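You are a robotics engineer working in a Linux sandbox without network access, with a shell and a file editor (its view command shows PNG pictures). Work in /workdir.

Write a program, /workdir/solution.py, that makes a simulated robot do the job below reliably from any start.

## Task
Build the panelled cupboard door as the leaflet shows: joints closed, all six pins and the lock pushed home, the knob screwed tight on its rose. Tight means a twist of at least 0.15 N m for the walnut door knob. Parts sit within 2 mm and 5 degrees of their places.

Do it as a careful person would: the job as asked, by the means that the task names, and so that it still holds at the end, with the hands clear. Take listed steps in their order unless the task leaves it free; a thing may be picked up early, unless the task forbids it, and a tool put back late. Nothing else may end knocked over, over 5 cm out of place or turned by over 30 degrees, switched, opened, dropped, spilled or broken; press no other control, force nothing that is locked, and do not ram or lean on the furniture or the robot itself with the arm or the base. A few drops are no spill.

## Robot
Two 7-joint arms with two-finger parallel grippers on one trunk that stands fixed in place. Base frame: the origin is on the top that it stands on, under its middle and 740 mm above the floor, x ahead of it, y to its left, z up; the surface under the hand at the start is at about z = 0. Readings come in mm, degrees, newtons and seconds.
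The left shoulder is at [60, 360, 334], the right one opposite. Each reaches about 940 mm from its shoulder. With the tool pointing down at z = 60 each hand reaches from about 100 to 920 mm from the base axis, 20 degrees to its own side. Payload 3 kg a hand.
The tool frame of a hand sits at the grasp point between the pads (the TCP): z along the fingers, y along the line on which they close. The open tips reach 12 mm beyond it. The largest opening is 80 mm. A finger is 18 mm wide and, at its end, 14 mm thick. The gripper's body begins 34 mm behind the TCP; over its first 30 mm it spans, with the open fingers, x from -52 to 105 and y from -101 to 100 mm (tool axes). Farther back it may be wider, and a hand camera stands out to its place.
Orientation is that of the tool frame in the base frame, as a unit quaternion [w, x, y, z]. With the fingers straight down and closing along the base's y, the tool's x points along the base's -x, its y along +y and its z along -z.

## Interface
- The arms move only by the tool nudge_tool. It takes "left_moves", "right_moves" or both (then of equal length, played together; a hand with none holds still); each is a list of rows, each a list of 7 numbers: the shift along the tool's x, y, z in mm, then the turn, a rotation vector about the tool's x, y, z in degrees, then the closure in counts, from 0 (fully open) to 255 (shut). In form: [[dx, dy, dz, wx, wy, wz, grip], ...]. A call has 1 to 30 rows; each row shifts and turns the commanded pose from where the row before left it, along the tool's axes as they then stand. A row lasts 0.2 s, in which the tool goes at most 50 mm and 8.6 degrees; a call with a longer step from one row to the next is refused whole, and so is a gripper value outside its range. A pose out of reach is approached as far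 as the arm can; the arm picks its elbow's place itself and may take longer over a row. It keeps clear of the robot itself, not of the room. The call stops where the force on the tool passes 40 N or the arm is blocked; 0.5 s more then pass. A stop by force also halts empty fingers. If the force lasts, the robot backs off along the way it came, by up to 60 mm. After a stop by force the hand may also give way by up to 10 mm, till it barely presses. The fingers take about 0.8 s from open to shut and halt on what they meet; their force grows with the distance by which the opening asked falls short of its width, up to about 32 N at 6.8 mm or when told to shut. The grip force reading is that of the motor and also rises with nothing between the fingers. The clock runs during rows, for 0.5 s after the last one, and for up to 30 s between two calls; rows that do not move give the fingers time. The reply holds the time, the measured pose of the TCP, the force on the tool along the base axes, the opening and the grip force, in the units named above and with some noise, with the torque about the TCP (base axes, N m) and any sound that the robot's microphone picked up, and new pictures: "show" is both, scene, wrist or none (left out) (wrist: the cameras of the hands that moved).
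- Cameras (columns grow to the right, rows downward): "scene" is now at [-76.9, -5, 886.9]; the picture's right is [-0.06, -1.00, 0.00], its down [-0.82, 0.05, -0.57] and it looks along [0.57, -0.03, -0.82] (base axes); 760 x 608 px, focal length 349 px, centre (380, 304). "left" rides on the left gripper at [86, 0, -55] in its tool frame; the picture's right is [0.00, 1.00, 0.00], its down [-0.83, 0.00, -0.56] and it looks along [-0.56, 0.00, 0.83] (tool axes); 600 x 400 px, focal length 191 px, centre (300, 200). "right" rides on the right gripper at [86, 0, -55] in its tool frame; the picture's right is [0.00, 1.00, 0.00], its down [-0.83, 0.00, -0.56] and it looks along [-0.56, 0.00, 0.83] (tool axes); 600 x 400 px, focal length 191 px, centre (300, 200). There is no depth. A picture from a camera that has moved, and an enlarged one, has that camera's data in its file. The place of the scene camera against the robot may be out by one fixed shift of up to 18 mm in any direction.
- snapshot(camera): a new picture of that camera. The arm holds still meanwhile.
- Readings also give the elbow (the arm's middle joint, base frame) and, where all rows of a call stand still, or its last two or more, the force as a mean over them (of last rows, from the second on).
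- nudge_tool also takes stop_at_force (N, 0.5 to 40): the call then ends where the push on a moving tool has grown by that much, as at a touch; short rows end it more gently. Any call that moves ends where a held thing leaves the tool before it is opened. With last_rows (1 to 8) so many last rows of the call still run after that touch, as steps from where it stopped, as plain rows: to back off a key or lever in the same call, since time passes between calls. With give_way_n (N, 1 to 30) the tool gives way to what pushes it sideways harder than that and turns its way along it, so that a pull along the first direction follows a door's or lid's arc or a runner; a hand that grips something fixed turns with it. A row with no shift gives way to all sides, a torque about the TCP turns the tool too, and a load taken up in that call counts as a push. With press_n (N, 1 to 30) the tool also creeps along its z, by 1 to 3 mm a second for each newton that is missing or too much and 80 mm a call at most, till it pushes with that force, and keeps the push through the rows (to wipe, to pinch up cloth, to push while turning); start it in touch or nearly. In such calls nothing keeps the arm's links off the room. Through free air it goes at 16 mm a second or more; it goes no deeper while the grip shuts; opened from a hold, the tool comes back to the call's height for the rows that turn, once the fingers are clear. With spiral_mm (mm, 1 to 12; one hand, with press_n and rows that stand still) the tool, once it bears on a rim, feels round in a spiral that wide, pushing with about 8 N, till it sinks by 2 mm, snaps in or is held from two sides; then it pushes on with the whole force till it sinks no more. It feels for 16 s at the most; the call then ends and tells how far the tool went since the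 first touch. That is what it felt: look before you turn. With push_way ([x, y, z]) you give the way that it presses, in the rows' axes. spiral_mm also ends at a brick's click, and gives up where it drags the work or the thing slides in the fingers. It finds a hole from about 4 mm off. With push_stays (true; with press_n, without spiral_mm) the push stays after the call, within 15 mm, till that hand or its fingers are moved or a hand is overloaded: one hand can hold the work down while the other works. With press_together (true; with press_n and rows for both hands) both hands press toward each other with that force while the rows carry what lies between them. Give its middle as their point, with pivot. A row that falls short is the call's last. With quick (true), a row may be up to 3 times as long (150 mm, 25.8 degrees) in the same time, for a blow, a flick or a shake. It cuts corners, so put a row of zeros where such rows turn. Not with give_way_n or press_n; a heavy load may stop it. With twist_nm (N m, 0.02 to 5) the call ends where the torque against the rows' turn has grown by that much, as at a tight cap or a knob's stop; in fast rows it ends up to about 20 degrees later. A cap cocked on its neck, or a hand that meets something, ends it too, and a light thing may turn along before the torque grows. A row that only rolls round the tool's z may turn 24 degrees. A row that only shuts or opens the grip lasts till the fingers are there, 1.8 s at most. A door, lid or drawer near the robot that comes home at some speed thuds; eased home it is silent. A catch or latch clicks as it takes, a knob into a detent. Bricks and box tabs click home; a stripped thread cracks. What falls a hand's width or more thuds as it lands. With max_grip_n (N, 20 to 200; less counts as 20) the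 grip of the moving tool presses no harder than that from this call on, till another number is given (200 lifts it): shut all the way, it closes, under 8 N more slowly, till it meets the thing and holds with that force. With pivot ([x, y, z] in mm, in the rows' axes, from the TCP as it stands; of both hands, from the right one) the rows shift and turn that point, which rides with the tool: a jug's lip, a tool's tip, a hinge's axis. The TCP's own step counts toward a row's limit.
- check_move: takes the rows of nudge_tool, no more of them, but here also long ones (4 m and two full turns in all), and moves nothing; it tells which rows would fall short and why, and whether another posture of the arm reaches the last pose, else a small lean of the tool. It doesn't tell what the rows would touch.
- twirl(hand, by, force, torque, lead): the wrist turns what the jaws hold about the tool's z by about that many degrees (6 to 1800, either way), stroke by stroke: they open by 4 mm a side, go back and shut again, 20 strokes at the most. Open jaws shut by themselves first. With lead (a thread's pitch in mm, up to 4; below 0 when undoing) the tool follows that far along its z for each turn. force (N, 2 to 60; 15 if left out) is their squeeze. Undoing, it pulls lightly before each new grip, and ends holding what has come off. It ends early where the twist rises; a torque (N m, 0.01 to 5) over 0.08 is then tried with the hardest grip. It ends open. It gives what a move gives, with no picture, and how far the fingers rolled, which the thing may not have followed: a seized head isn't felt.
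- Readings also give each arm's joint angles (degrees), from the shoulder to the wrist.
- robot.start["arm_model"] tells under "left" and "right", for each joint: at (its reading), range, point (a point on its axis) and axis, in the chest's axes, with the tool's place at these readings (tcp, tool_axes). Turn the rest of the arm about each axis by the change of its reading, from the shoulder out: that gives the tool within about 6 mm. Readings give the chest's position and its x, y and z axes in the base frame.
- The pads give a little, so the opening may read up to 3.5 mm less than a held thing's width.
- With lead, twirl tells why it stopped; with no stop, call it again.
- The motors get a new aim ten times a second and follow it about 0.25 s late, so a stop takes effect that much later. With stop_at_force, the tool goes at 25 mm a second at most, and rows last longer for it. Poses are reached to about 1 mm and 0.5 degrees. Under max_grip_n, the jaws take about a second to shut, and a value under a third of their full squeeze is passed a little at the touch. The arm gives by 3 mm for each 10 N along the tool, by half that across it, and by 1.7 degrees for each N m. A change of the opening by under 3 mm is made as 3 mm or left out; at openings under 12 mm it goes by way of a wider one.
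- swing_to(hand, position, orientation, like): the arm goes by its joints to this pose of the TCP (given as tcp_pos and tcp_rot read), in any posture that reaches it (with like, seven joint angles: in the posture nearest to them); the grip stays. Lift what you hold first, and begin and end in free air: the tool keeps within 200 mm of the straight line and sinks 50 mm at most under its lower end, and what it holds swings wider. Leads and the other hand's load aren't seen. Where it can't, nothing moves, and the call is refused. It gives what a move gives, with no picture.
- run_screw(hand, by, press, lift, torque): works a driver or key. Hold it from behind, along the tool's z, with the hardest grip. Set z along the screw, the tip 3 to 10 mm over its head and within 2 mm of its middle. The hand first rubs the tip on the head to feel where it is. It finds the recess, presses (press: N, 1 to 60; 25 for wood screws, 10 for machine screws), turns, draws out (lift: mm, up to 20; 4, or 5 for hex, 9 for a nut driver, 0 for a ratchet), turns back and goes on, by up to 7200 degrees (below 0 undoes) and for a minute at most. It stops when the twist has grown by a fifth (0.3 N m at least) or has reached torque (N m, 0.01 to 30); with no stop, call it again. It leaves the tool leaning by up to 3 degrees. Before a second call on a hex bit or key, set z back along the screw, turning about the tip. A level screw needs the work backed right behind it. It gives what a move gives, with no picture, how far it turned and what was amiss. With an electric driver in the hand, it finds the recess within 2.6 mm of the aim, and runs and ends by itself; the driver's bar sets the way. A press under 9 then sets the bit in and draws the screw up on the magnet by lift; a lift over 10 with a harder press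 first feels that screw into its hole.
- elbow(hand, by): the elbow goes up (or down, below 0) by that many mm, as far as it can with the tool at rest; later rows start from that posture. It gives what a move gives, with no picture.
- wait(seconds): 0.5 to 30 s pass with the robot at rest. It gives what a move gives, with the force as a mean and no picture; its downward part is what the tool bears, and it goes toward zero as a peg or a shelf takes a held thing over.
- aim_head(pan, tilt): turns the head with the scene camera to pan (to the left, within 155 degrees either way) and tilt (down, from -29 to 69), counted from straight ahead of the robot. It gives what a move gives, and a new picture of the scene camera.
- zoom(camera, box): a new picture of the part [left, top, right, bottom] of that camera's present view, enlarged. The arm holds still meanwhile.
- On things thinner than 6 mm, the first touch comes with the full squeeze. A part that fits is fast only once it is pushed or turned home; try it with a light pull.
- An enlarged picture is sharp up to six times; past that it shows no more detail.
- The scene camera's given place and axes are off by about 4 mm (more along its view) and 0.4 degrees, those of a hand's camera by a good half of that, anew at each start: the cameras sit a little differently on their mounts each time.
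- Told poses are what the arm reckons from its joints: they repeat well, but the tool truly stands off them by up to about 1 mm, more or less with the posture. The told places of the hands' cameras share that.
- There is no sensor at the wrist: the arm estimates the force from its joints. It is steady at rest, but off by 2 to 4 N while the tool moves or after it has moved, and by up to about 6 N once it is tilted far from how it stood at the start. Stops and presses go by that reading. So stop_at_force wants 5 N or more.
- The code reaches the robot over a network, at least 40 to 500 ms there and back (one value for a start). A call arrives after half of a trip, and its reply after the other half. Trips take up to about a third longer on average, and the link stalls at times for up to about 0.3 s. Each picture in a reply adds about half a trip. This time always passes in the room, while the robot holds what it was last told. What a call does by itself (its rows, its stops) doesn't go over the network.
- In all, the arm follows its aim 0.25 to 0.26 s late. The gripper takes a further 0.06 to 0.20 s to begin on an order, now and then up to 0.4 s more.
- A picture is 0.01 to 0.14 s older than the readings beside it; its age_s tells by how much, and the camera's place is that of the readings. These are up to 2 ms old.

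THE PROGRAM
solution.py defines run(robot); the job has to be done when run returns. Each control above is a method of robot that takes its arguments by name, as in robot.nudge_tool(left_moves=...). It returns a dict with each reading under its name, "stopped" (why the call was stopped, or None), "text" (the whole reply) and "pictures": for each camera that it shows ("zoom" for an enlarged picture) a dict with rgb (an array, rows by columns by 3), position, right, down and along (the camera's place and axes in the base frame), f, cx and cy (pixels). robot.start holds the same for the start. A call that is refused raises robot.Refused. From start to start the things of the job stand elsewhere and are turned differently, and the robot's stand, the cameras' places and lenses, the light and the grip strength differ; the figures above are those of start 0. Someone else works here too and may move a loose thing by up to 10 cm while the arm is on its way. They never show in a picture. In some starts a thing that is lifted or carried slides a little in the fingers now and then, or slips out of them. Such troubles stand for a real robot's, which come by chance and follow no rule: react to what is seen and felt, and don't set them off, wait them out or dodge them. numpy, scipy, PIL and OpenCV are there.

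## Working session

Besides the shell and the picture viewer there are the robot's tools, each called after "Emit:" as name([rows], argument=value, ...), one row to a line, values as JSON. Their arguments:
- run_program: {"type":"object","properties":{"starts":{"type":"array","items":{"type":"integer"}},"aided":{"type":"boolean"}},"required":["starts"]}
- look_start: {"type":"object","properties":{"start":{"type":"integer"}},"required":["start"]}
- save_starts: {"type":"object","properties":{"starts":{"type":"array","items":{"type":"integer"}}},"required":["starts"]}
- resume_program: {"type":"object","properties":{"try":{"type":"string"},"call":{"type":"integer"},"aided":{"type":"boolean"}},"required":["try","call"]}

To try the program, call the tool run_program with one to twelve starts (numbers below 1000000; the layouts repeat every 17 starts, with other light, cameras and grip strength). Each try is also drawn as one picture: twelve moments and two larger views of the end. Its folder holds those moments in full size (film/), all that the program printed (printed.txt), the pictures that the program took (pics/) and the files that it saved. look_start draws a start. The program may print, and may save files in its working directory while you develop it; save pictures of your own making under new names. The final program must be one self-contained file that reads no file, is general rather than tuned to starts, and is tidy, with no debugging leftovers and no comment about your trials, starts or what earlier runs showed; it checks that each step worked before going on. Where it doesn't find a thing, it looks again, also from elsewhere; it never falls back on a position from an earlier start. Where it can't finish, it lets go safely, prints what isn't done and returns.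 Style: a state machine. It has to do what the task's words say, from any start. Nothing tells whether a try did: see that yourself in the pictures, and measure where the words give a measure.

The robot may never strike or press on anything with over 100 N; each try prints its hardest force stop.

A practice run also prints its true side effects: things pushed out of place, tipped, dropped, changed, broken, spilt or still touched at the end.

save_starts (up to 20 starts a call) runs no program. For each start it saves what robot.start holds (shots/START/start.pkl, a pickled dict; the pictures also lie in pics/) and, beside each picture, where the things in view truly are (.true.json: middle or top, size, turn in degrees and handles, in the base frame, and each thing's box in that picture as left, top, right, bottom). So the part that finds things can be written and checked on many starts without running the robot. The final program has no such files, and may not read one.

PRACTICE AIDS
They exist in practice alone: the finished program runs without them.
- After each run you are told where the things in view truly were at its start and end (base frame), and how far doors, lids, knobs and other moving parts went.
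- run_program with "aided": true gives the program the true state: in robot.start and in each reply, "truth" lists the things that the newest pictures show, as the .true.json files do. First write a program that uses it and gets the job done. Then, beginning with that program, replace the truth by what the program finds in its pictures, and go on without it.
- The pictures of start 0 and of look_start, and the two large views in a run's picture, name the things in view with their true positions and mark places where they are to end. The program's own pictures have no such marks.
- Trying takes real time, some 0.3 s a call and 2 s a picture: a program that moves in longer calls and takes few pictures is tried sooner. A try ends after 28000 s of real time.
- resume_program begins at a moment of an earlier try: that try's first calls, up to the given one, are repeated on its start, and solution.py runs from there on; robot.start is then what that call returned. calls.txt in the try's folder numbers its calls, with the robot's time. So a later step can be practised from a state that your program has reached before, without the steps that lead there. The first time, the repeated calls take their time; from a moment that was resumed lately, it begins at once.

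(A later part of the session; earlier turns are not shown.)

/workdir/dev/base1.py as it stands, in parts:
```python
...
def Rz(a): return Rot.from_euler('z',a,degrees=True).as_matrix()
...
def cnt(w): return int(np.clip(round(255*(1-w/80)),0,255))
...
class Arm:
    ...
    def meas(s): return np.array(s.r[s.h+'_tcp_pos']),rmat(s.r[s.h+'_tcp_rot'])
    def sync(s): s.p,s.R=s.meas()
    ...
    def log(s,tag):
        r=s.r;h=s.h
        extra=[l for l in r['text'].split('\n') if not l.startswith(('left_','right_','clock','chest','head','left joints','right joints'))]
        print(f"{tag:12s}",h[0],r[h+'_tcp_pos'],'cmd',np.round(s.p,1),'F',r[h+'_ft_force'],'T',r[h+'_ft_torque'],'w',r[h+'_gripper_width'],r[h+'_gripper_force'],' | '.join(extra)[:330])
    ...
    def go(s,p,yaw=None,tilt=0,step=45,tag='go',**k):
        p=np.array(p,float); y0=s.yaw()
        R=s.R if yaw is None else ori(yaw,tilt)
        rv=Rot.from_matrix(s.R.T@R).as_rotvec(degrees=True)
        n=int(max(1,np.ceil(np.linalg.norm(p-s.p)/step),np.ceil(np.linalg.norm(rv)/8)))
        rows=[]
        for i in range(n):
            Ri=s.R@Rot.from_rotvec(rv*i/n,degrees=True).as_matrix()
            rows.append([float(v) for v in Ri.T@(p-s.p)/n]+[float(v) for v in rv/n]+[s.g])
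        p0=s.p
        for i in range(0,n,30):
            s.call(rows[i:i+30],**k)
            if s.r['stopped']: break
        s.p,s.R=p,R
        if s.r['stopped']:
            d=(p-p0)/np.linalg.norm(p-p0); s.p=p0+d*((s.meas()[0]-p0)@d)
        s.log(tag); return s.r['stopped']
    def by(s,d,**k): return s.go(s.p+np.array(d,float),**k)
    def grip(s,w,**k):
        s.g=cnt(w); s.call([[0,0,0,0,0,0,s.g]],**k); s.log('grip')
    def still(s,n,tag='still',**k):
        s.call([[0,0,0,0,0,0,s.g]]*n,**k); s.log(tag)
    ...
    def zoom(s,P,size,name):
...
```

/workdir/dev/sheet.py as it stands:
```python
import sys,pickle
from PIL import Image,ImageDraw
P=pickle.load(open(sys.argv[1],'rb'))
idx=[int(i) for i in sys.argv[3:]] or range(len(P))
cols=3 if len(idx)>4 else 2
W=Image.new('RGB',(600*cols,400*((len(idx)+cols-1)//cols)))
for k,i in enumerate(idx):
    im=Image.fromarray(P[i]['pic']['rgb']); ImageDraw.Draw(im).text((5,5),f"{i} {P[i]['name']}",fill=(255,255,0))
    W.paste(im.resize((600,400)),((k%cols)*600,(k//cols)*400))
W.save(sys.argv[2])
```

```bash
cd /workdir; d=$(ls -d runs/* | tail -1); cat $d/printed.txt | cut -c1-260; python3 dev/sheet.py $d/pics.pkl tmp/a.png 0 1 2 3 4 5 6 7 8;python3 dev/sheet.py $d/pics.pkl tmp/b.png 9 10 11 13 14 15 16 17 18
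```

```text
go           r [480.1, -140.3, 100.2] cmd [ 480. -140.  100.] F [-0.4, 0.8, 0.6] T [-0.09, -0.04, 0.0] w 46.0 0.1 
go           r [480.2, -140.3, 24.1] cmd [ 480. -140.   24.] F [1.2, 0.1, 0.7] T [-0.05, 0.17, 0.03] w 46.0 0.1 
grip         r [480.1, -140.2, 24.1] cmd [ 480. -140.   24.] F [1.2, 0.2, 0.8] T [-0.02, 0.17, 0.03] w 31.2 31.7 
go           r [479.5, -139.9, 68.3] cmd [ 480. -140.   69.] F [0.4, -0.3, -0.5] T [-0.11, -0.01, -0.05] w 31.2 31.9 
go           r [500.3, -100.2, 68.8] cmd [ 500. -100.   69.] F [-0.4, -0.2, -0.9] T [-0.09, -0.01, -0.09] w 31.2 32.3 
go           r [533.3, 40.2, 69.0] cmd [533.  40.  69.] F [-0.7, -1.1, -0.9] T [0.04, -0.02, -0.02] w 31.2 32.8 
go           r [533.1, 39.7, 28.3] cmd [533.  40.  28.] F [0.8, 0.1, -1.1] T [-0.13, 0.1, -0.16] w 31.2 31.8 
down         r [532.9, 39.7, 24.0] cmd [533.  40.  24.] F [0.5, 0.1, 0.6] T [-0.12, 0.09, -0.07] w 31.2 31.8 stopped in row 6 (right hand): the force on the tool changed by as much as was asked; the commanded pose now lies on the row's line, as far along as th
slide        r [525.0, 40.1, 24.3] cmd [526.  40.  24.] F [1.8, 0.1, 0.5] T [-0.06, 0.21, -0.07] w 31.2 31.7 
slide        r [519.0, 40.4, 24.0] cmd [519.  40.  24.] F [2.5, -0.8, 0.1] T [0.13, 0.31, -0.11] w 31.2 32.3 
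slide        r [511.0, 40.4, 24.1] cmd [512.  40.  24.] F [2.1, -1.2, 0.2] T [0.22, 0.28, -0.1] w 31.2 32.3 
slide        r [503.7, 39.8, 24.1] cmd [505.  40.  24.] F [2.3, -1.0, 1.6] T [0.08, 0.32, -0.01] w 31.2 32.1 
slide        r [502.0, 39.9, 24.0] cmd [503.  40.  24.] F [2.5, -0.4, 0.6] T [0.06, 0.35, -0.01] w 31.2 31.4 
slide        r [500.9, 40.0, 24.0] cmd [501.  40.  24.] F [3.9, -1.0, -0.1] T [0.07, 0.25, 0.03] w 31.2 31.2 
slide        r [500.8, 39.9, 24.5] cmd [499.  40.  24.] F [9.3, -0.5, -1.2] T [0.06, 0.19, 0.07] w 31.2 31.6 
slide        r [500.7, 39.8, 25.0] cmd [497.  40.  24.] F [13.5, 0.3, -1.6] T [-0.01, 0.11, 0.08] w 31.2 31.7 
slide        r [499.4, 39.8, 25.6] cmd [495.  40.  24.] F [15.5, 0.3, -2.1] T [-0.02, 0.0, 0.09] w 31.2 32.0 
relax        r [499.3, 39.7, 24.6] cmd [500.  40.  24.] F [4.1, -0.6, -0.5] T [0.0, 0.09, -0.01] w 31.2 31.9 
grip         r [498.9, 40.0, 24.2] cmd [500.  40.  24.] F [0.2, -0.5, -0.3] T [0.01, 0.02, -0.05] w 42.2 0.1 
go           r [498.9, 39.7, 94.5] cmd [500.  40.  94.] F [0.5, 1.6, -1.4] T [-0.22, 0.26, -0.09] w 42.2 0.0 
go           r [479.0, -217.9, 100.4] cmd [ 480. -217.  100.] F [-0.4, 1.0, -0.6] T [-0.25, 0.1, -0.02] w 54.3 0.1 
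go           r [479.0, -217.1, 23.8] cmd [ 480. -217.   24.] F [1.1, 0.9, 0.8] T [-0.17, 0.2, -0.04] w 54.3 0.0 
grip         r [479.1, -217.1, 24.0] cmd [ 480. -217.   24.] F [1.2, 0.8, 0.9] T [-0.18, 0.21, -0.03] w 39.6 32.1 
go           r [479.3, -216.3, 69.7] cmd [ 480. -217.   69.] F [-0.2, -0.5, -1.6] T [-0.05, -0.03, -0.12] w 39.6 31.9 
go           r [499.5, -100.4, 69.1] cmd [ 500. -100.   69.] F [1.0, -0.4, -0.8] T [0.06, 0.16, 0.06] w 39.6 32.0 
go           r [532.0, -43.6, 69.5] cmd [533. -44.  69.] F [-0.6, -0.7, -1.2] T [0.07, 0.0, -0.03] w 39.6 32.2 
go           r [532.1, -43.4, 27.4] cmd [533. -44.  28.] F [0.7, -0.4, 0.2] T [0.05, 0.2, 0.0] w 39.6 31.3 
down         r [532.4, -43.3, 24.3] cmd [533.  -44.   24.3] F [0.3, 0.4, 1.7] T [-0.01, 0.18, 0.02] w 39.6 32.3 stopped in row 6 (right hand): the force on the tool changed by as much as was asked; the commanded pose now lies on the row's line, as far along as
slide        r [524.6, -43.7, 24.4] cmd [526.  -44.   24.3] F [2.6, 0.7, 0.4] T [0.0, 0.31, -0.05] w 39.6 31.7 
slide        r [517.2, -44.0, 24.2] cmd [519.  -44.   24.3] F [1.6, 1.0, 0.3] T [0.02, 0.21, 0.02] w 39.6 31.7 
slide        r [510.5, -43.4, 24.3] cmd [512.  -44.   24.3] F [2.0, 0.0, -0.8] T [0.11, 0.22, 0.01] w 39.6 31.7 
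slide        r [502.9, -43.9, 24.3] cmd [505.  -44.   24.3] F [1.7, -0.6, 0.4] T [0.18, 0.24, -0.05] w 39.6 31.4 
slide        r [500.9, -43.9, 24.2] cmd [503.  -44.   24.3] F [2.1, -0.7, 0.2] T [0.24, 0.24, 0.02] w 39.6 31.2 
slide        r [499.1, -43.9, 24.2] cmd [501.  -44.   24.3] F [2.5, -0.6, 0.4] T [0.17, 0.22, -0.02] w 39.6 32.4 
slide        r [499.0, -44.1, 24.3] cmd [499.  -44.   24.3] F [7.2, 0.3, -1.3] T [0.15, 0.12, -0.11] w 39.6 32.0 
slide        r [499.1, -44.2, 25.0] cmd [497.  -44.   24.3] F [12.0, 0.8, -2.8] T [0.15, 0.0, -0.12] w 39.6 31.6 
slide        r [498.3, -44.2, 25.2] cmd [495.  -44.   24.3] F [15.3, 0.8, -1.8] T [0.15, 0.05, -0.13] w 39.6 31.6 
relax        r [498.5, -44.1, 24.4] cmd [500.  -44.   24.3] F [1.3, -0.2, 0.5] T [0.12, 0.04, -0.01] w 39.6 32.3 
grip         r [498.5, -44.1, 24.4] cmd [500.  -44.   24.3] F [0.7, -0.1, 0.3] T [0.12, 0.04, 0.0] w 49.5 0.1 
go           r [497.3, -43.8, 94.0] cmd [500.  -44.   94.3] F [1.5, 0.4, -2.1] T [0.02, 0.08, -0.14] w 49.5 0.1 
go           r [423.4, -343.5, 100.1] cmd [ 425. -343.  100.] F [1.1, 0.7, 0.1] T [-0.08, 0.27, -0.01] w 63.6 0.1 
go           r [423.7, -343.0, 24.2] cmd [ 425. -343.   24.] F [0.8, 0.3, 0.9] T [-0.12, 0.12, -0.03] w 63.6 0.0 
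grip         r [423.7, -342.9, 24.3] cmd [ 425. -343.   24.] F [0.9, 0.3, 1.1] T [-0.11, 0.14, -0.04] w 49.5 31.8 
go           r [423.5, -343.0, 69.5] cmd [ 425. -343.   69.] F [0.2, 0.6, 0.5] T [-0.07, 0.09, -0.01] w 44.9 0.1 
go           r [426.2, -337.4, 69.2] cmd [ 426.7 -337.5   69. ] F [-0.6, -0.7, -1.0] T [0.09, -0.02, 0.01] w 0.0 24.9 stopped in row 1 (right hand): the held thing left the tool; the commanded pose is now the measured one
go           r [301.1, -170.6, 69.7] cmd [ 456.6 -206.    69. ] F [1.6, -2.2, 0.4] T [0.08, 0.35, 0.12] w 0.0 25.0 stops so far: 1, the hardest at 40 N | stopped in row 7 (right hand): the force on the tool passed its limit at 40 N (the readings are from after
go           r [273.3, -168.3, 76.7] cmd [ 455.6 -210.7   69.6] F [1.2, -3.9, 3.0] T [0.11, 0.48, 0.39] w 0.0 25.2 stops so far: 2, the hardest at 43 N | stopped in row 4 (right hand): the force on the tool passed its limit at 43 N (the readings are from after
down         r [273.7, -168.8, 76.4] cmd [ 455.6 -210.7   63.6] F [0.9, -3.7, 2.7] T [0.1, 0.42, 0.4] w 0.0 25.2 stops so far: 2, the hardest at 43 N
slide        r [273.7, -168.8, 76.4] cmd [ 448.6 -210.7   63.6] F [1.1, -3.8, 2.7] T [0.12, 0.43, 0.41] w 0.0 24.3 stops so far: 2, the hardest at 43 N
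slide        r [273.8, -168.8, 76.4] cmd [ 441.6 -210.7   63.6] F [1.3, -3.9, 2.7] T [0.13, 0.46, 0.43] w 0.0 24.9 stops so far: 2, the hardest at 43 N
slide        r [273.8, -168.8, 76.4] cmd [ 434.6 -210.7   63.6] F [1.3, -3.7, 2.6] T [0.13, 0.45, 0.39] w 0.0 25.2 stops so far: 2, the hardest at 43 N
slide        r [273.8, -168.8, 76.4] cmd [ 427.6 -210.7   63.6] F [1.3, -3.5, 2.3] T [0.1, 0.41, 0.39] w 0.0 24.6 stops so far: 2, the hardest at 43 N
slide        r [273.8, -168.8, 76.4] cmd [ 425.6 -210.7   63.6] F [1.4, -3.8, 2.3] T [0.11, 0.41, 0.38] w 0.0 24.6 stops so far: 2, the hardest at 43 N
slide        r [273.8, -168.8, 76.4] cmd [ 423.6 -210.7   63.6] F [1.6, -3.7, 2.3] T [0.11, 0.42, 0.4] w 0.0 25.3 stops so far: 2, the hardest at 43 N
slide        r [273.8, -168.8, 76.4] cmd [ 421.6 -210.7   63.6] F [1.4, -3.7, 2.5] T [0.12, 0.44, 0.41] w 0.0 25.1 stops so far: 2, the hardest at 43 N
slide        r [273.8, -169.0, 76.5] cmd [ 419.6 -210.7   63.6] F [1.5, -3.7, 2.4] T [0.12, 0.43, 0.38] w 0.0 25.1 stops so far: 2, the hardest at 43 N
slide        r [273.8, -169.0, 76.5] cmd [ 417.6 -210.7   63.6] F [1.8, -3.7, 2.3] T [0.11, 0.42, 0.37] w 0.0 24.8 stops so far: 2, the hardest at 43 N
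relax        r [273.8, -169.0, 76.5] cmd [ 422.6 -210.7   63.6] F [1.8, -3.9, 2.5] T [0.12, 0.47, 0.39] w 0.0 24.9 right hand out of reach, approached as far as the arm can: row 1 (row 1: joint 4 at its end (1 is at the shoulder); short by 5.0 mm and 0.0 degre
grip         r [274.1, -168.8, 76.6] cmd [ 422.6 -210.7   63.6] F [0.6, 0.0, 0.8] T [-0.12, 0.16, 0.06] w 60.3 0.0 stops so far: 2, the hardest at 43 N
go           r [274.1, -168.8, 76.6] cmd [ 422.6 -210.7  133.6] F [0.5, 0.1, 0.6] T [-0.12, 0.14, 0.05] w 60.3 0.0 right hand out of reach, approached as far as the arm can: row 1 (row 1: joint 4 at its end (1 is at the shoulder); short by 34.0 mm and 1.0 degr
go           r [274.1, -168.8, 76.6] cmd [ 560. -250.  250.] F [0.5, 0.1, 0.6] T [-0.14, 0.14, 0.04] w 60.3 0.0 right hand out of reach, approached as far as the arm can: row 1 (row 1: joint 4 at its end (1 is at the shoulder); short by 15.0 mm and 8.0 degrees
go           l [437.8, 257.7, 99.9] cmd [436.8 257.9 100. ] F [-1.3, 0.3, 2.5] T [-0.16, -0.11, 0.08] w 73.9 0.1 stops so far: 2, the hardest at 43 N
go           l [437.2, 258.0, 24.9] cmd [436.8 257.9  25. ] F [-0.3, 0.0, 0.5] T [0.01, -0.08, 0.0] w 73.9 0.0 stops so far: 2, the hardest at 43 N
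grip         l [437.2, 257.3, 25.2] cmd [436.8 257.9  25. ] F [-0.5, 0.5, 0.6] T [-0.05, -0.05, 0.02] w 57.9 31.9 stops so far: 2, the hardest at 43 N
go           l [437.0, 258.0, 74.9] cmd [436.8 257.9  75. ] F [0.5, 0.2, 0.7] T [-0.01, 0.12, 0.03] w 57.9 31.5 stops so far: 2, the hardest at 43 N
go           l [610.5, -1.0, 74.3] cmd [610.5   0.   75. ] F [-0.8, -0.4, 1.4] T [0.07, -0.01, 0.11] w 57.9 31.8 stops so far: 2, the hardest at 43 N
go           l [611.1, 0.2, 28.7] cmd [610.5   0.   29. ] F [0.6, -0.5, 0.8] T [0.09, -0.04, 0.06] w 57.9 32.0 stops so far: 2, the hardest at 43 N
down         l [611.2, -0.5, 25.4] cmd [610.5   0.   25.4] F [0.7, -1.0, 1.8] T [0.04, 0.11, 0.05] w 57.9 31.6 stops so far: 2, the hardest at 43 N | stopped in row 6 (left hand): the force on the tool changed by as much as was asked; the commanded pose now li
slide        l [605.0, 0.0, 25.2] cmd [604.5   0.   25.4] F [0.8, -1.0, 0.2] T [0.07, -0.05, -0.04] w 57.9 31.8 stops so far: 2, the hardest at 43 N
slide        l [599.5, 0.3, 25.2] cmd [598.5   0.   25.4] F [-0.1, -0.9, 1.7] T [0.09, 0.01, 0.02] w 57.9 31.6 stops so far: 2, the hardest at 43 N
slide        l [593.2, 0.1, 25.2] cmd [592.5   0.   25.4] F [0.1, -0.4, 2.3] T [0.25, -0.07, -0.05] w 57.9 31.8 stops so far: 2, the hardest at 43 N
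slide        l [587.4, -0.3, 25.3] cmd [586.5   0.   25.4] F [0.5, -0.3, 2.1] T [0.11, -0.02, 0.01] w 57.9 32.1 stops so far: 2, the hardest at 43 N
grip         l [587.4, -0.3, 25.3] cmd [586.5   0.   25.4] F [0.0, -0.8, 2.2] T [0.1, -0.04, 0.03] w 70.0 0.1 stops so far: 2, the hardest at 43 N
go           l [587.2, 0.1, 60.6] cmd [586.5   0.   60.4] F [-0.7, -1.1, 0.8] T [0.09, -0.07, 0.03] w 70.0 0.1 stops so far: 2, the hardest at 43 N
go           l [634.4, 0.5, 59.1] cmd [634.   0.  60.] F [0.4, -1.1, 0.1] T [0.09, 0.09, -0.05] w 0.0 15.7 stops so far: 2, the hardest at 43 N
still        l [634.4, 0.5, 59.1] cmd [634.   0.  60.] F [0.3, -1.3, 0.2] T [0.11, 0.1, -0.04] w 0.0 16.1 stops so far: 2, the hardest at 43 N
go           l [634.7, 0.1, 24.5] cmd [634.   0.  25.] F [0.4, 1.4, 1.3] T [-0.19, -0.01, 0.04] w 0.0 16.7 stops so far: 2, the hardest at 43 N
push         l [555.3, -0.1, 25.5] cmd [554.   0.  25.] F [3.8, 0.1, 1.1] T [-0.04, -0.02, -0.01] w 0.0 17.0 stops so far: 2, the hardest at 43 N
go           l [559.4, -0.4, 24.4] cmd [560.   0.  25.] F [-1.0, 0.4, 1.3] T [-0.1, -0.03, -0.02] w 0.0 16.0 stops so far: 2, the hardest at 43 N
go           l [559.2, 0.1, 94.3] cmd [560.   0.  95.] F [-0.6, -1.2, 0.5] T [0.11, -0.05, 0.02] w 0.0 16.6 stops so far: 2, the hardest at 43 N
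go           l [523.2, 360.1, 99.5] cmd [523.9 359.9 100. ] F [0.6, 0.0, 2.1] T [-0.06, -0.01, 0.04] w 73.7 0.0 stops so far: 2, the hardest at 43 N
go           l [523.0, 359.1, 25.4] cmd [523.9 359.9  25. ] F [-0.8, 0.5, 0.4] T [-0.13, -0.05, -0.03] w 73.7 0.0 stops so far: 2, the hardest at 43 N
grip         l [523.0, 359.4, 25.5] cmd [523.9 359.9  25. ] F [-0.6, -0.6, 0.6] T [0.09, -0.01, 0.03] w 57.9 31.7 stops so far: 2, the hardest at 43 N
go           l [523.5, 359.5, 75.3] cmd [523.9 359.9  75. ] F [-0.9, 0.1, 1.0] T [-0.03, -0.16, 0.03] w 57.9 31.9 stops so far: 2, the hardest at 43 N
go           l [609.9, 79.3, 74.4] cmd [610.5  80.   75. ] F [0.2, 0.5, -0.3] T [-0.1, -0.07, -0.04] w 57.9 32.0 stops so far: 2, the hardest at 43 N
go           l [610.1, 79.8, 28.8] cmd [610.5  80.   29. ] F [0.1, 0.3, 0.1] T [-0.06, -0.05, -0.04] w 57.9 32.0 stops so far: 2, the hardest at 43 N
down         l [610.1, 79.7, 25.2] cmd [610.5  80.   25.2] F [-0.4, 0.5, 1.4] T [-0.1, -0.07, 0.05] w 57.9 31.6 stops so far: 2, the hardest at 43 N | stopped in row 6 (left hand): the force on the tool changed by as much as was asked; the commanded pose now l
slide        l [603.9, 79.9, 25.4] cmd [604.5  80.   25.2] F [-0.2, -0.1, 0.4] T [-0.01, -0.03, 0.0] w 57.9 31.7 stops so far: 2, the hardest at 43 N
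slide        l [598.6, 80.2, 25.2] cmd [598.5  80.   25.2] F [0.2, -1.1, 0.5] T [0.12, 0.06, 0.08] w 57.9 31.5 stops so far: 2, the hardest at 43 N
slide        l [592.6, 79.5, 25.3] cmd [592.5  80.   25.2] F [0.0, -0.7, 0.8] T [0.18, -0.06, -0.07] w 57.9 31.4 stops so far: 2, the hardest at 43 N
slide        l [586.2, 79.5, 25.3] cmd [586.5  80.   25.2] F [-0.3, -1.0, 1.0] T [0.16, -0.08, -0.05] w 57.9 31.5 stops so far: 2, the hardest at 43 N
grip         l [586.2, 79.5, 25.3] cmd [586.5  80.   25.2] F [-0.4, -1.3, 1.0] T [0.19, -0.08, -0.06] w 70.0 0.0 stops so far: 2, the hardest at 43 N
go           l [586.2, 79.7, 60.5] cmd [586.5  80.   60.2] F [-0.5, -0.7, -0.3] T [0.09, -0.17, 0.03] w 70.0 0.1 stops so far: 2, the hardest at 43 N
go           l [634.0, 80.2, 60.0] cmd [634.  80.  60.] F [-0.6, -0.3, 2.5] T [-0.07, -0.09, 0.08] w 0.0 25.0 stops so far: 2, the hardest at 43 N
still        l [633.9, 80.1, 60.3] cmd [634.  80.  60.] F [-0.9, -0.3, 2.6] T [-0.08, -0.1, 0.06] w 0.0 25.3 stops so far: 2, the hardest at 43 N
go           l [633.8, 80.0, 24.9] cmd [634.  80.  25.] F [0.0, 0.2, 1.3] T [-0.02, 0.04, 0.03] w 0.0 25.1 stops so far: 2, the hardest at 43 N
push         l [555.2, 79.8, 26.0] cmd [554.  80.  25.] F [4.3, -1.1, 1.2] T [0.14, -0.05, 0.05] w 0.0 24.6 stops so far: 2, the hardest at 43 N
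go           l [558.2, 79.7, 24.8] cmd [560.  80.  25.] F [-0.3, -0.5, 2.0] T [-0.06, 0.0, -0.03] w 0.0 24.7 stops so far: 2, the hardest at 43 N
go           l [558.3, 79.7, 94.7] cmd [560.  80.  95.] F [-0.6, -0.1, -0.6] T [0.1, -0.07, -0.02] w 0.0 25.3 stops so far: 2, the hardest at 43 N
go           l [498.2, 329.3, 249.3] cmd [500. 330. 250.] F [-0.4, 0.1, 1.2] T [0.0, -0.13, 0.05] w 80.1 0.0 stops so far: 2, the hardest at 43 N
go           r [315.1, -196.8, 13.6] cmd [ 575.6 -258.3  228.8] F [0.1, 1.2, 4.1] T [-0.22, -0.05, 0.01] w 51.3 0.0 stops so far: 3, the hardest at 56 N | stopped in row 4 (right hand): the force on the tool passed its limit at 56 N (the readings are from afte
go           r [315.5, -197.0, 13.7] cmd [ 575.6 -258.3   13.7] F [1.6, 1.3, 2.3] T [-0.28, -0.05, 0.03] w 54.6 0.2 stops so far: 3, the hardest at 56 N | stopped in row 1 (right hand): the force on the tool changed by as much as was asked; the commanded pose 
grip         r [314.7, -196.3, 13.6] cmd [ 575.6 -258.3   13.7] F [0.3, 0.9, -1.0] T [-0.22, 0.06, -0.01] w 0.0 25.3 stops so far: 3, the hardest at 56 N
go           r [316.0, -198.8, 63.6] cmd [ 575.6 -258.3   63.7] F [-0.4, 0.7, -1.4] T [-0.21, 0.12, -0.1] w 0.0 24.9 stops so far: 3, the hardest at 56 N
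go           r [287.7, 121.2, 86.3] cmd [593.  62.  74.] F [2.0, -1.5, 0.8] T [0.11, 0.3, -0.05] w 0.0 25.2 stops so far: 3, the hardest at 56 N
go           r [288.6, 121.0, 70.8] cmd [593.   62.   70.8] F [-0.4, 1.3, 1.0] T [-0.24, -0.02, -0.11] w 0.0 0.0 stops so far: 4, the hardest at 56 N | stopped in row 3 (right hand): the force on the tool passed its limit at 40 N (the readings are from after t
down         r [289.2, 121.2, 69.3] cmd [593.   62.   69.3] F [0.2, 1.0, 0.5] T [-0.22, 0.06, -0.09] w 0.0 0.1 stops so far: 4, the hardest at 56 N | stopped in row 5 (right hand): the force on the tool changed by as much as was asked; the commanded pose now l
slide        r [287.6, 120.7, 70.2] cmd [590.4  62.   69.3] F [4.5, 1.1, 1.4] T [-0.21, 0.43, -0.1] w 0.0 0.0 stops so far: 4, the hardest at 56 N
slide        r [285.7, 120.5, 71.4] cmd [587.8  62.   69.3] F [6.6, 1.6, 1.5] T [-0.2, 0.63, -0.2] w 0.0 0.0 stops so far: 4, the hardest at 56 N
slide        r [283.1, 120.7, 72.8] cmd [585.2  62.   69.3] F [8.3, 1.5, 3.7] T [-0.18, 0.89, -0.23] w 0.0 0.0 stops so far: 4, the hardest at 56 N
grip         r [283.1, 120.6, 73.1] cmd [585.2  62.   69.3] F [0.5, 0.2, -0.6] T [-0.07, 0.07, -0.18] w 42.5 0.0 stops so far: 4, the hardest at 56 N
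go           r [283.3, 118.4, 110.0] cmd [585.2  62.  109.3] F [0.9, 1.1, -1.5] T [-0.08, 0.16, -0.16] w 42.5 0.0 stops so far: 4, the hardest at 56 N
go           r [316.1, 108.0, 61.8] cmd [619.  45.  64.] F [0.2, 1.6, 0.9] T [-0.3, 0.07, 0.04] w 79.4 0.1 stops so far: 4, the hardest at 56 N
go           r [314.2, 109.3, 23.8] cmd [619.  45.  26.] F [-0.2, 0.7, 0.8] T [-0.2, 0.12, 0.01] w 79.4 0.1 stops so far: 4, the hardest at 56 N
push         r [297.3, 107.2, 28.0] cmd [597.  45.  26.] F [13.9, 2.7, 3.9] T [-0.19, 1.48, -0.28] w 79.4 0.0 stops so far: 4, the hardest at 56 N
push         r [296.2, 107.5, 28.8] cmd [595.  45.  26.] F [14.8, 2.9, 4.1] T [-0.23, 1.51, -0.3] w 79.4 0.0 stops so far: 4, the hardest at 56 N
push         r [294.3, 106.8, 29.5] cmd [593.  45.  26.] F [16.3, 3.8, 5.9] T [-0.3, 1.71, -0.35] w 79.4 0.2 stops so far: 4, the hardest at 56 N
push         r [293.0, 106.7, 30.3] cmd [591.  45.  26.] F [17.6, 5.2, 6.2] T [-0.39, 1.87, -0.48] w 79.4 0.1 stops so far: 4, the hardest at 56 N
push         r [291.8, 106.5, 30.8] cmd [589.  45.  26.] F [19.1, 5.8, 7.8] T [-0.43, 2.04, -0.5] w 79.4 0.1 stops so far: 4, the hardest at 56 N
push         r [290.4, 106.8, 31.4] cmd [587.  45.  26.] F [20.7, 5.3, 9.0] T [-0.39, 2.21, -0.53] w 79.4 0.0 stops so far: 4, the hardest at 56 N
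push         r [289.0, 106.4, 32.4] cmd [585.  45.  26.] F [21.2, 6.9, 10.0] T [-0.49, 2.32, -0.61] w 79.4 0.0 stops so far: 4, the hardest at 56 N
push         r [287.3, 106.4, 33.5] cmd [583.  45.  26.] F [23.0, 6.9, 11.4] T [-0.44, 2.57, -0.64] w 79.4 0.0 stops so far: 4, the hardest at 56 N
push         r [285.9, 106.3, 33.6] cmd [581.  45.  26.] F [23.9, 7.1, 12.5] T [-0.47, 2.69, -0.7] w 79.4 0.0 stops so far: 4, the hardest at 56 N
go           r [299.6, 106.6, 26.1] cmd [601.  45.  26.] F [5.9, 0.8, 3.6] T [-0.19, 0.59, -0.05] w 79.4 0.1 stops so far: 4, the hardest at 56 N
go           r [292.3, 99.2, 198.7] cmd [587.  45. 200.] F [-0.5, 0.9, -2.2] T [-0.03, 0.12, -0.1] w 79.4 0.2 stops so far: 4, the hardest at 56 N
go           r [311.6, -198.4, 238.3] cmd [ 560. -250.  250.] F [-0.7, 1.2, -0.4] T [-0.32, 0.07, -0.01] w 79.4 0.0 stops so far: 4, the hardest at 56 N
```

View /workdir/tmp/a.png

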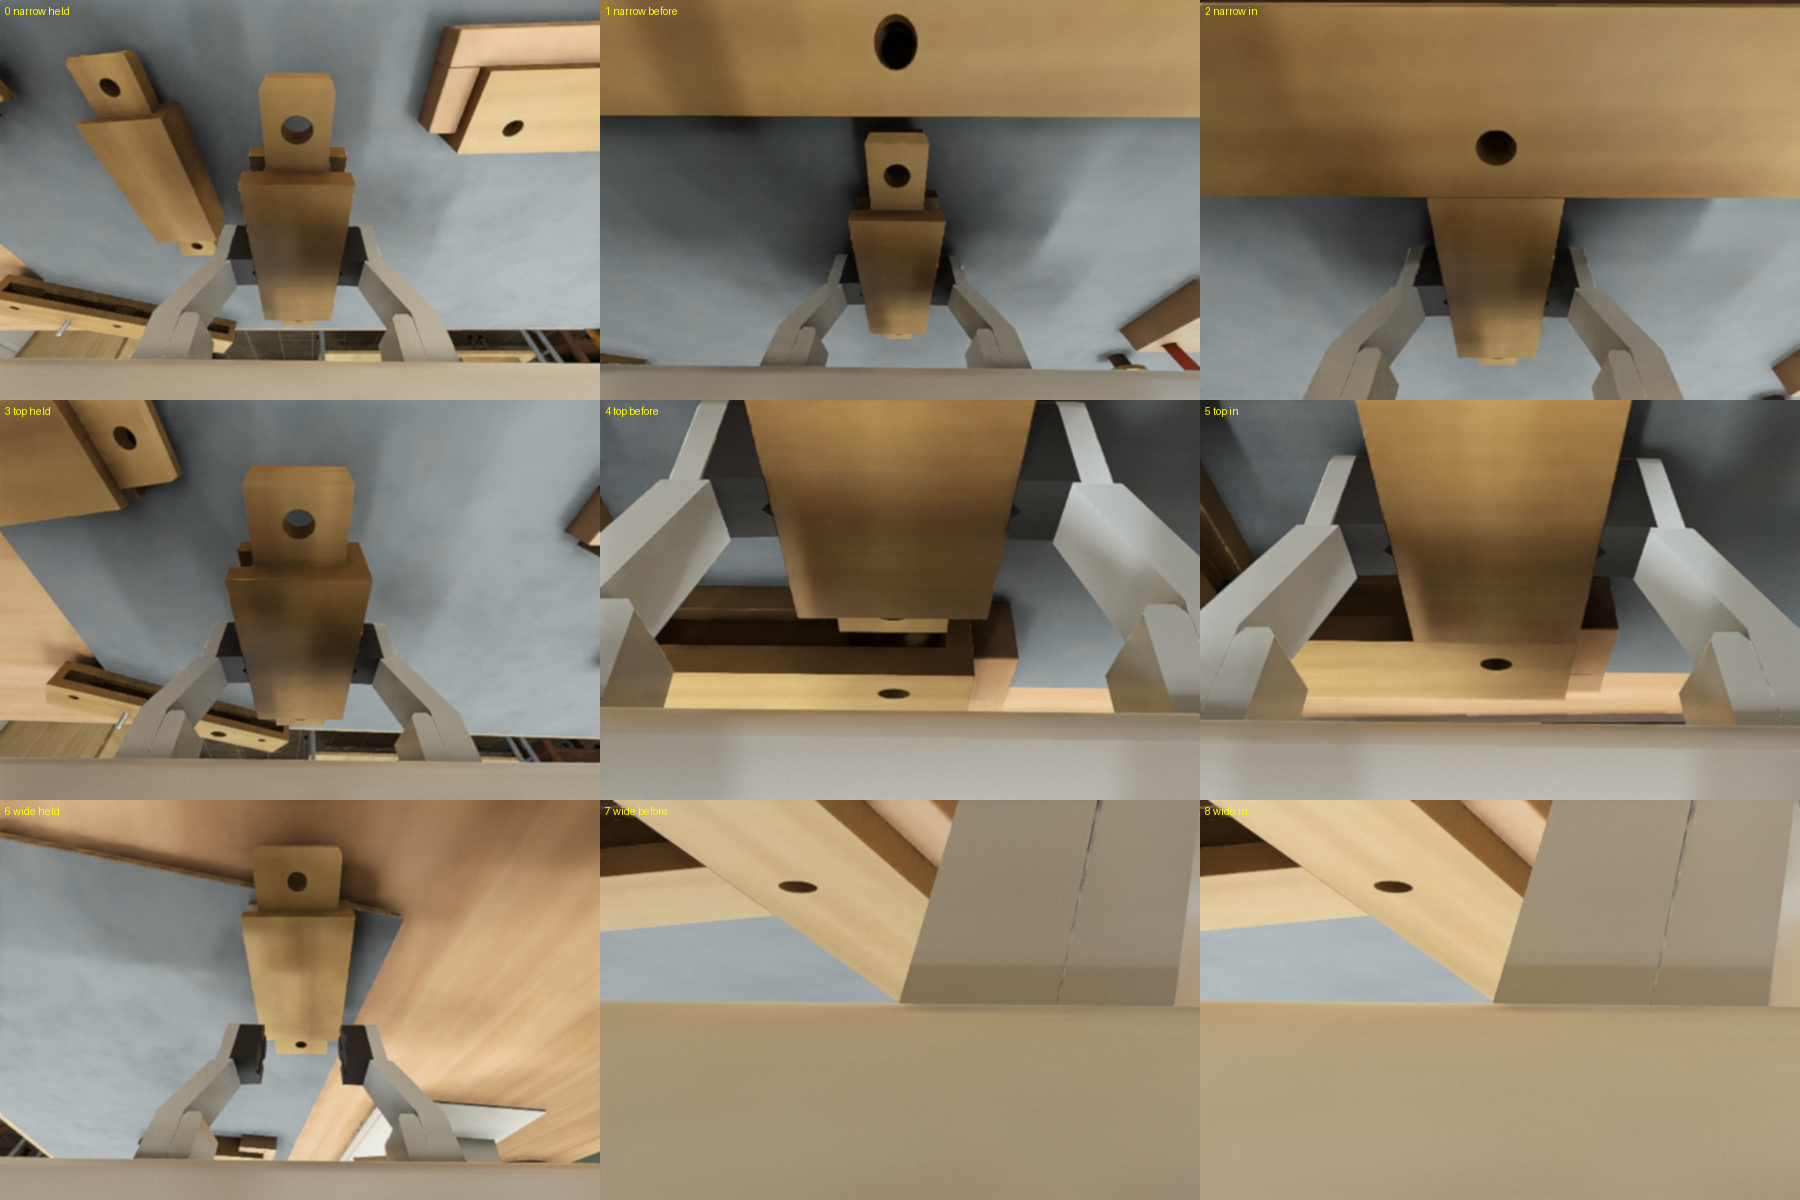

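View /workdir/tmp/b.png

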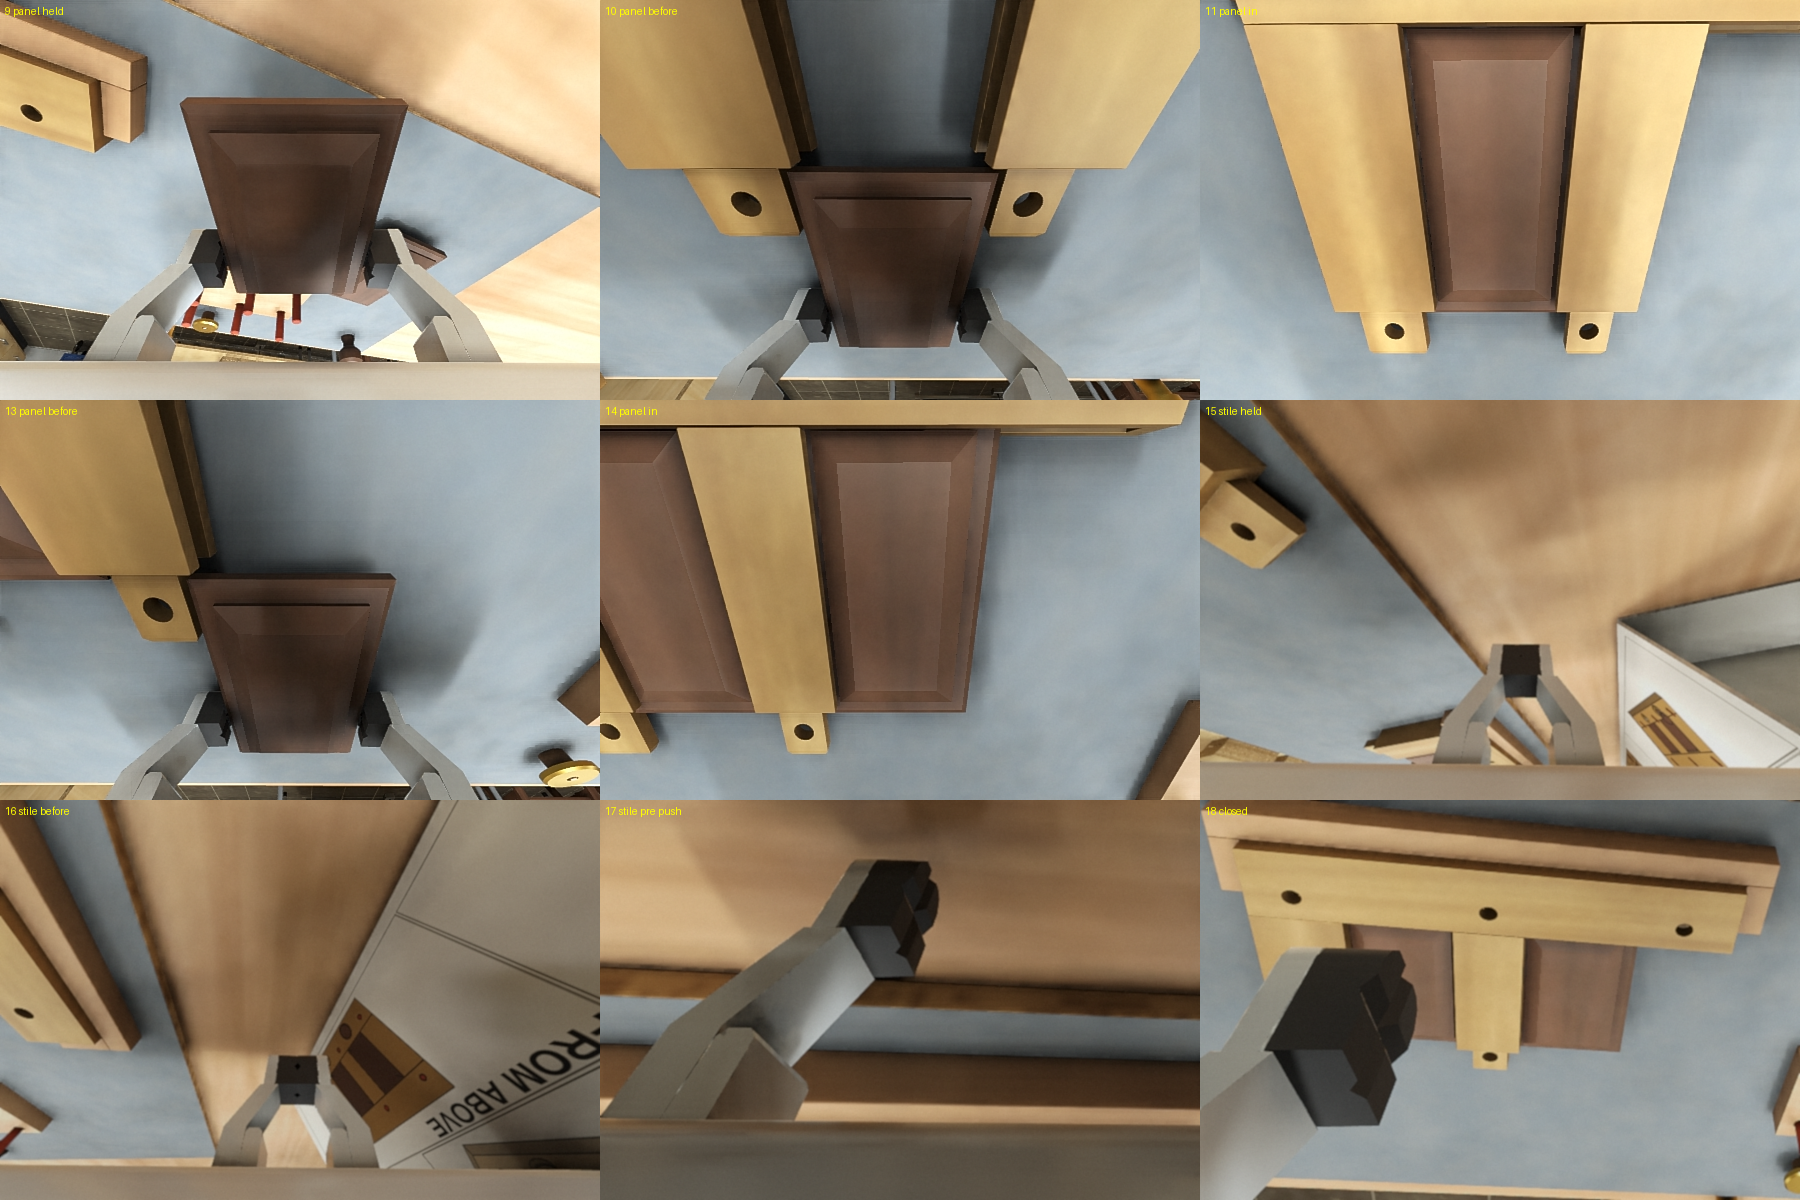

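```bash
cd /workdir; python3 - <<'EOF'
s=open('dev/base1.py').read()
s=s.replace("""        if s.r['stopped']:
            d=""","""        if s.r['stopped'] and 'row\\'s line' not in s.r['stopped']: s.sync()
        elif s.r['stopped']:
            d=""")
s=s.replace("if not l.startswith(('left_'","if not l.startswith(('stops so','left_'")
open('dev/base1.py','w').write(s)
EOF
cat dev/base1.py > solution.py; cat >> solution.py <<'EOF'
def T(robot,name,near=None):
    robot.aim_head(pan=-3.5,tilt=55)
    ts=[t for t in robot.snapshot(camera='scene')['truth'] if name in t['name']]
    if near is not None: ts.sort(key=lambda t:np.hypot(t['centre'][0]-near[0],t['centre'][1]-near[1]))
    print('truth',ts[0]); return ts[0]
def pick(A,x,y,z,gy,w,lift=45,**k):
    for i in range(3):
        A.g=cnt(w+14)
        A.go([A.p[0],A.p[1],max(A.p[2],100)]); A.go([x,y,100],gy); A.go([x,y,z+20]); A.go([x,y,z],step=10,stop_at_force=10); A.grip(0,**k)
        A.by([0,0,lift]); A.still(3)
        if A.r[A.h+'_gripper_width']>w-3: return
def run(robot):
    R=Arm(robot,'right'); L=Arm(robot,'left')
    X0,Y0=439,45
    for name,x,y,yaw,w,slot,gy in (('narrow',480,-140,-2,32,-5,-2),('top',480,-217,-177,40,-89,3),('wide',425,-343,101,50,84,101)):
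        pick(R,x,y,24,gy,w)
        py=gy-yaw
        R.go([500,-100,69],(gy+py)/2)
        R.go([X0+62+32,Y0+slot,69],py); R.go([X0+62+32,Y0+slot,28],step=15)
        R.by([0,0,-6],step=1,stop_at_force=5,tag='down')
        R.by([-40,0,0],step=2,stop_at_force=6,tag='slide')
        R.grip(w+10); R.by([0,0,70])
    R.go([560,-250,250],90)
    for x,y,yaw,slot in ((423,252,23,-45),(509,362,-8,35)):
        off=Rz(yaw)@[15,0,0]
        pick(L,x+off[0],y+off[1],25,yaw,59)
        xc=X0+105+3+48.5+15
        L.go([xc,Y0+slot,75],0); L.go([xc,Y0+slot,29],step=15)
        L.by([0,0,-6],step=1,stop_at_force=5,tag='down')
        L.by([-24,0,0],step=2,tag='slide',stop_at_force=6)
        L.grip(70); L.by([0,0,35]); L.g=255
        L.go([xc-24-15+48.5+9+5,Y0+slot,60]); L.still(3); L.by([0,0,-35],step=10,stop_at_force=8)
        L.go([X0+105+4+9-6,Y0+slot,25],step=3,stop_at_force=6,tag='push')
        L.by([6,0,0]); L.by([0,0,70])
    L.g=0; L.go([500,330,250],0)
    off=Rz(-28)@[0,17,0]
    pick(R,662+off[0],-324+off[1],24,62,38)
    R.zoom(R.p+R.R@[30,0,0],250,'stile held')
    R.go([X0+124+30,Y0+17,74],90); R.by([0,0,-46],step=15); R.by([0,0,-6],step=1,stop_at_force=5,tag='down')
    R.zoom([X0+124,Y0-60,29],200,'stile before')
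    R.by([-8,0,0],step=1,tag='slide',stop_at_force=6)
    R.grip(43); R.by([0,0,40]); R.g=0
    R.go([X0+124+22+19+9+6,Y0,64],0); R.by([0,0,-38],step=10,stop_at_force=8)
    R.zoom([X0+124,Y0,29],280,'stile pre push')
    R.by([-34,0,0],step=2,stop_at_force=7,tag='push')
    R.by([-1,0,0],step=1,tag='push')
    R.by([20,0,0]); R.by([0,0,40]); R.go([X0+62+86,Y0,200],0); R.zoom([X0+62,Y0,29],300,'closed')
    R.go([560,-250,250],90)
    T(robot,'closing')
    # pins
    holes=[(X0+6,Y0-89),(X0+6,Y0-5),(X0+6,Y0+84),(X0+118,Y0-89),(X0+118,Y0-5),(X0+118,Y0+84)]
    pins=[(562,225),(562,267),(562,309),(604,225),(604,267),(604,309)]
    for i,((x,y),(hx,hy)) in enumerate(zip(pins,holes)):
        pick(L,x,y,46,0,8,lift=40)
        if i<2: L.zoom(L.p+[0,0,-15],80,'pin held')
        if i==2: hx+=2
        if i==3: hy+=2.5
        L.go([hx,hy,86],0); L.go([hx,hy,66],step=10)
        if i<4: L.zoom([hx,hy,40],80,'pin above')
        if i in (0,1,4):
            L.by([0,0,-22],step=1.5,stop_at_force=8,tag='in')
            if i==0:
                for j in range(10): L.by([0,0,-1.5],tag='in')
                L.by([0,0,L.meas()[0][2]-L.p[2]])
            else:
                L.still(10,press_n=25,tag='press'); L.still(5,press_n=30,tag='press'); L.sync()
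        else:
            L.still(10,press_n=25,spiral_mm=4,tag='spiral'); L.sync()
        L.grip(22); L.by([0,0,25]); L.zoom([hx,hy,38],80,'pin in')
    # rose
    pick(L,672,245,29,0,28,lift=50); L.zoom(L.p+[0,0,-8],80,'rose held')
    sx,sy=X0+127,Y0-47
    L.go([sx,sy,79],0); L.go([sx,sy,55],step=10); L.zoom([sx,sy,42],80,'rose above')
    L.by([0,0,-16],step=1,stop_at_force=6,tag='on'); L.grip(38); L.by([0,0,40]); L.zoom([sx,sy,35],80,'rose on')
    # lock
    pick(L,729,204,28,0,21,lift=60); L.zoom(L.p+[0,0,-12],80,'lock held')
    lx,ly=X0+127,Y0+40
    L.go([lx,ly,88],0); L.go([lx,ly,61],step=10); L.zoom([lx,ly,38],80,'lock above')
    L.by([0,0,-22],step=1.5,stop_at_force=8,tag='in')
    for j in range(8): L.by([0,0,-1.5],tag='in')
    L.by([0,0,L.meas()[0][2]-L.p[2]]); L.grip(32); L.by([0,0,40]); L.zoom([lx,ly,35],80,'lock in')
    # knob
    pick(L,669,426,35,0,28,lift=60); L.zoom(L.p+[0,0,-12],80,'knob held')
    L.go([sx,sy,95],0); L.go([sx,sy,72],step=10); L.zoom([sx,sy,48],80,'knob above')
    L.by([0,0,-14],step=1,stop_at_force=6,tag='on')
    for i in range(4):
        L.r=robot.twirl(hand='left',by=1800,force=20,torque=0.25,lead=0.8); L.log('twirl'); print(L.r['text'][-600:])
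        L.sync(); L.zoom([sx,sy,48],80,'knob turned')
        if 'twist' in L.r['text']: break
    L.g=cnt(45); L.by([0,0,80]); L.zoom([X0+62,Y0,29],300,'done')
    L.go([500,330,250],0)
EOF
```

```text
(no output)
```

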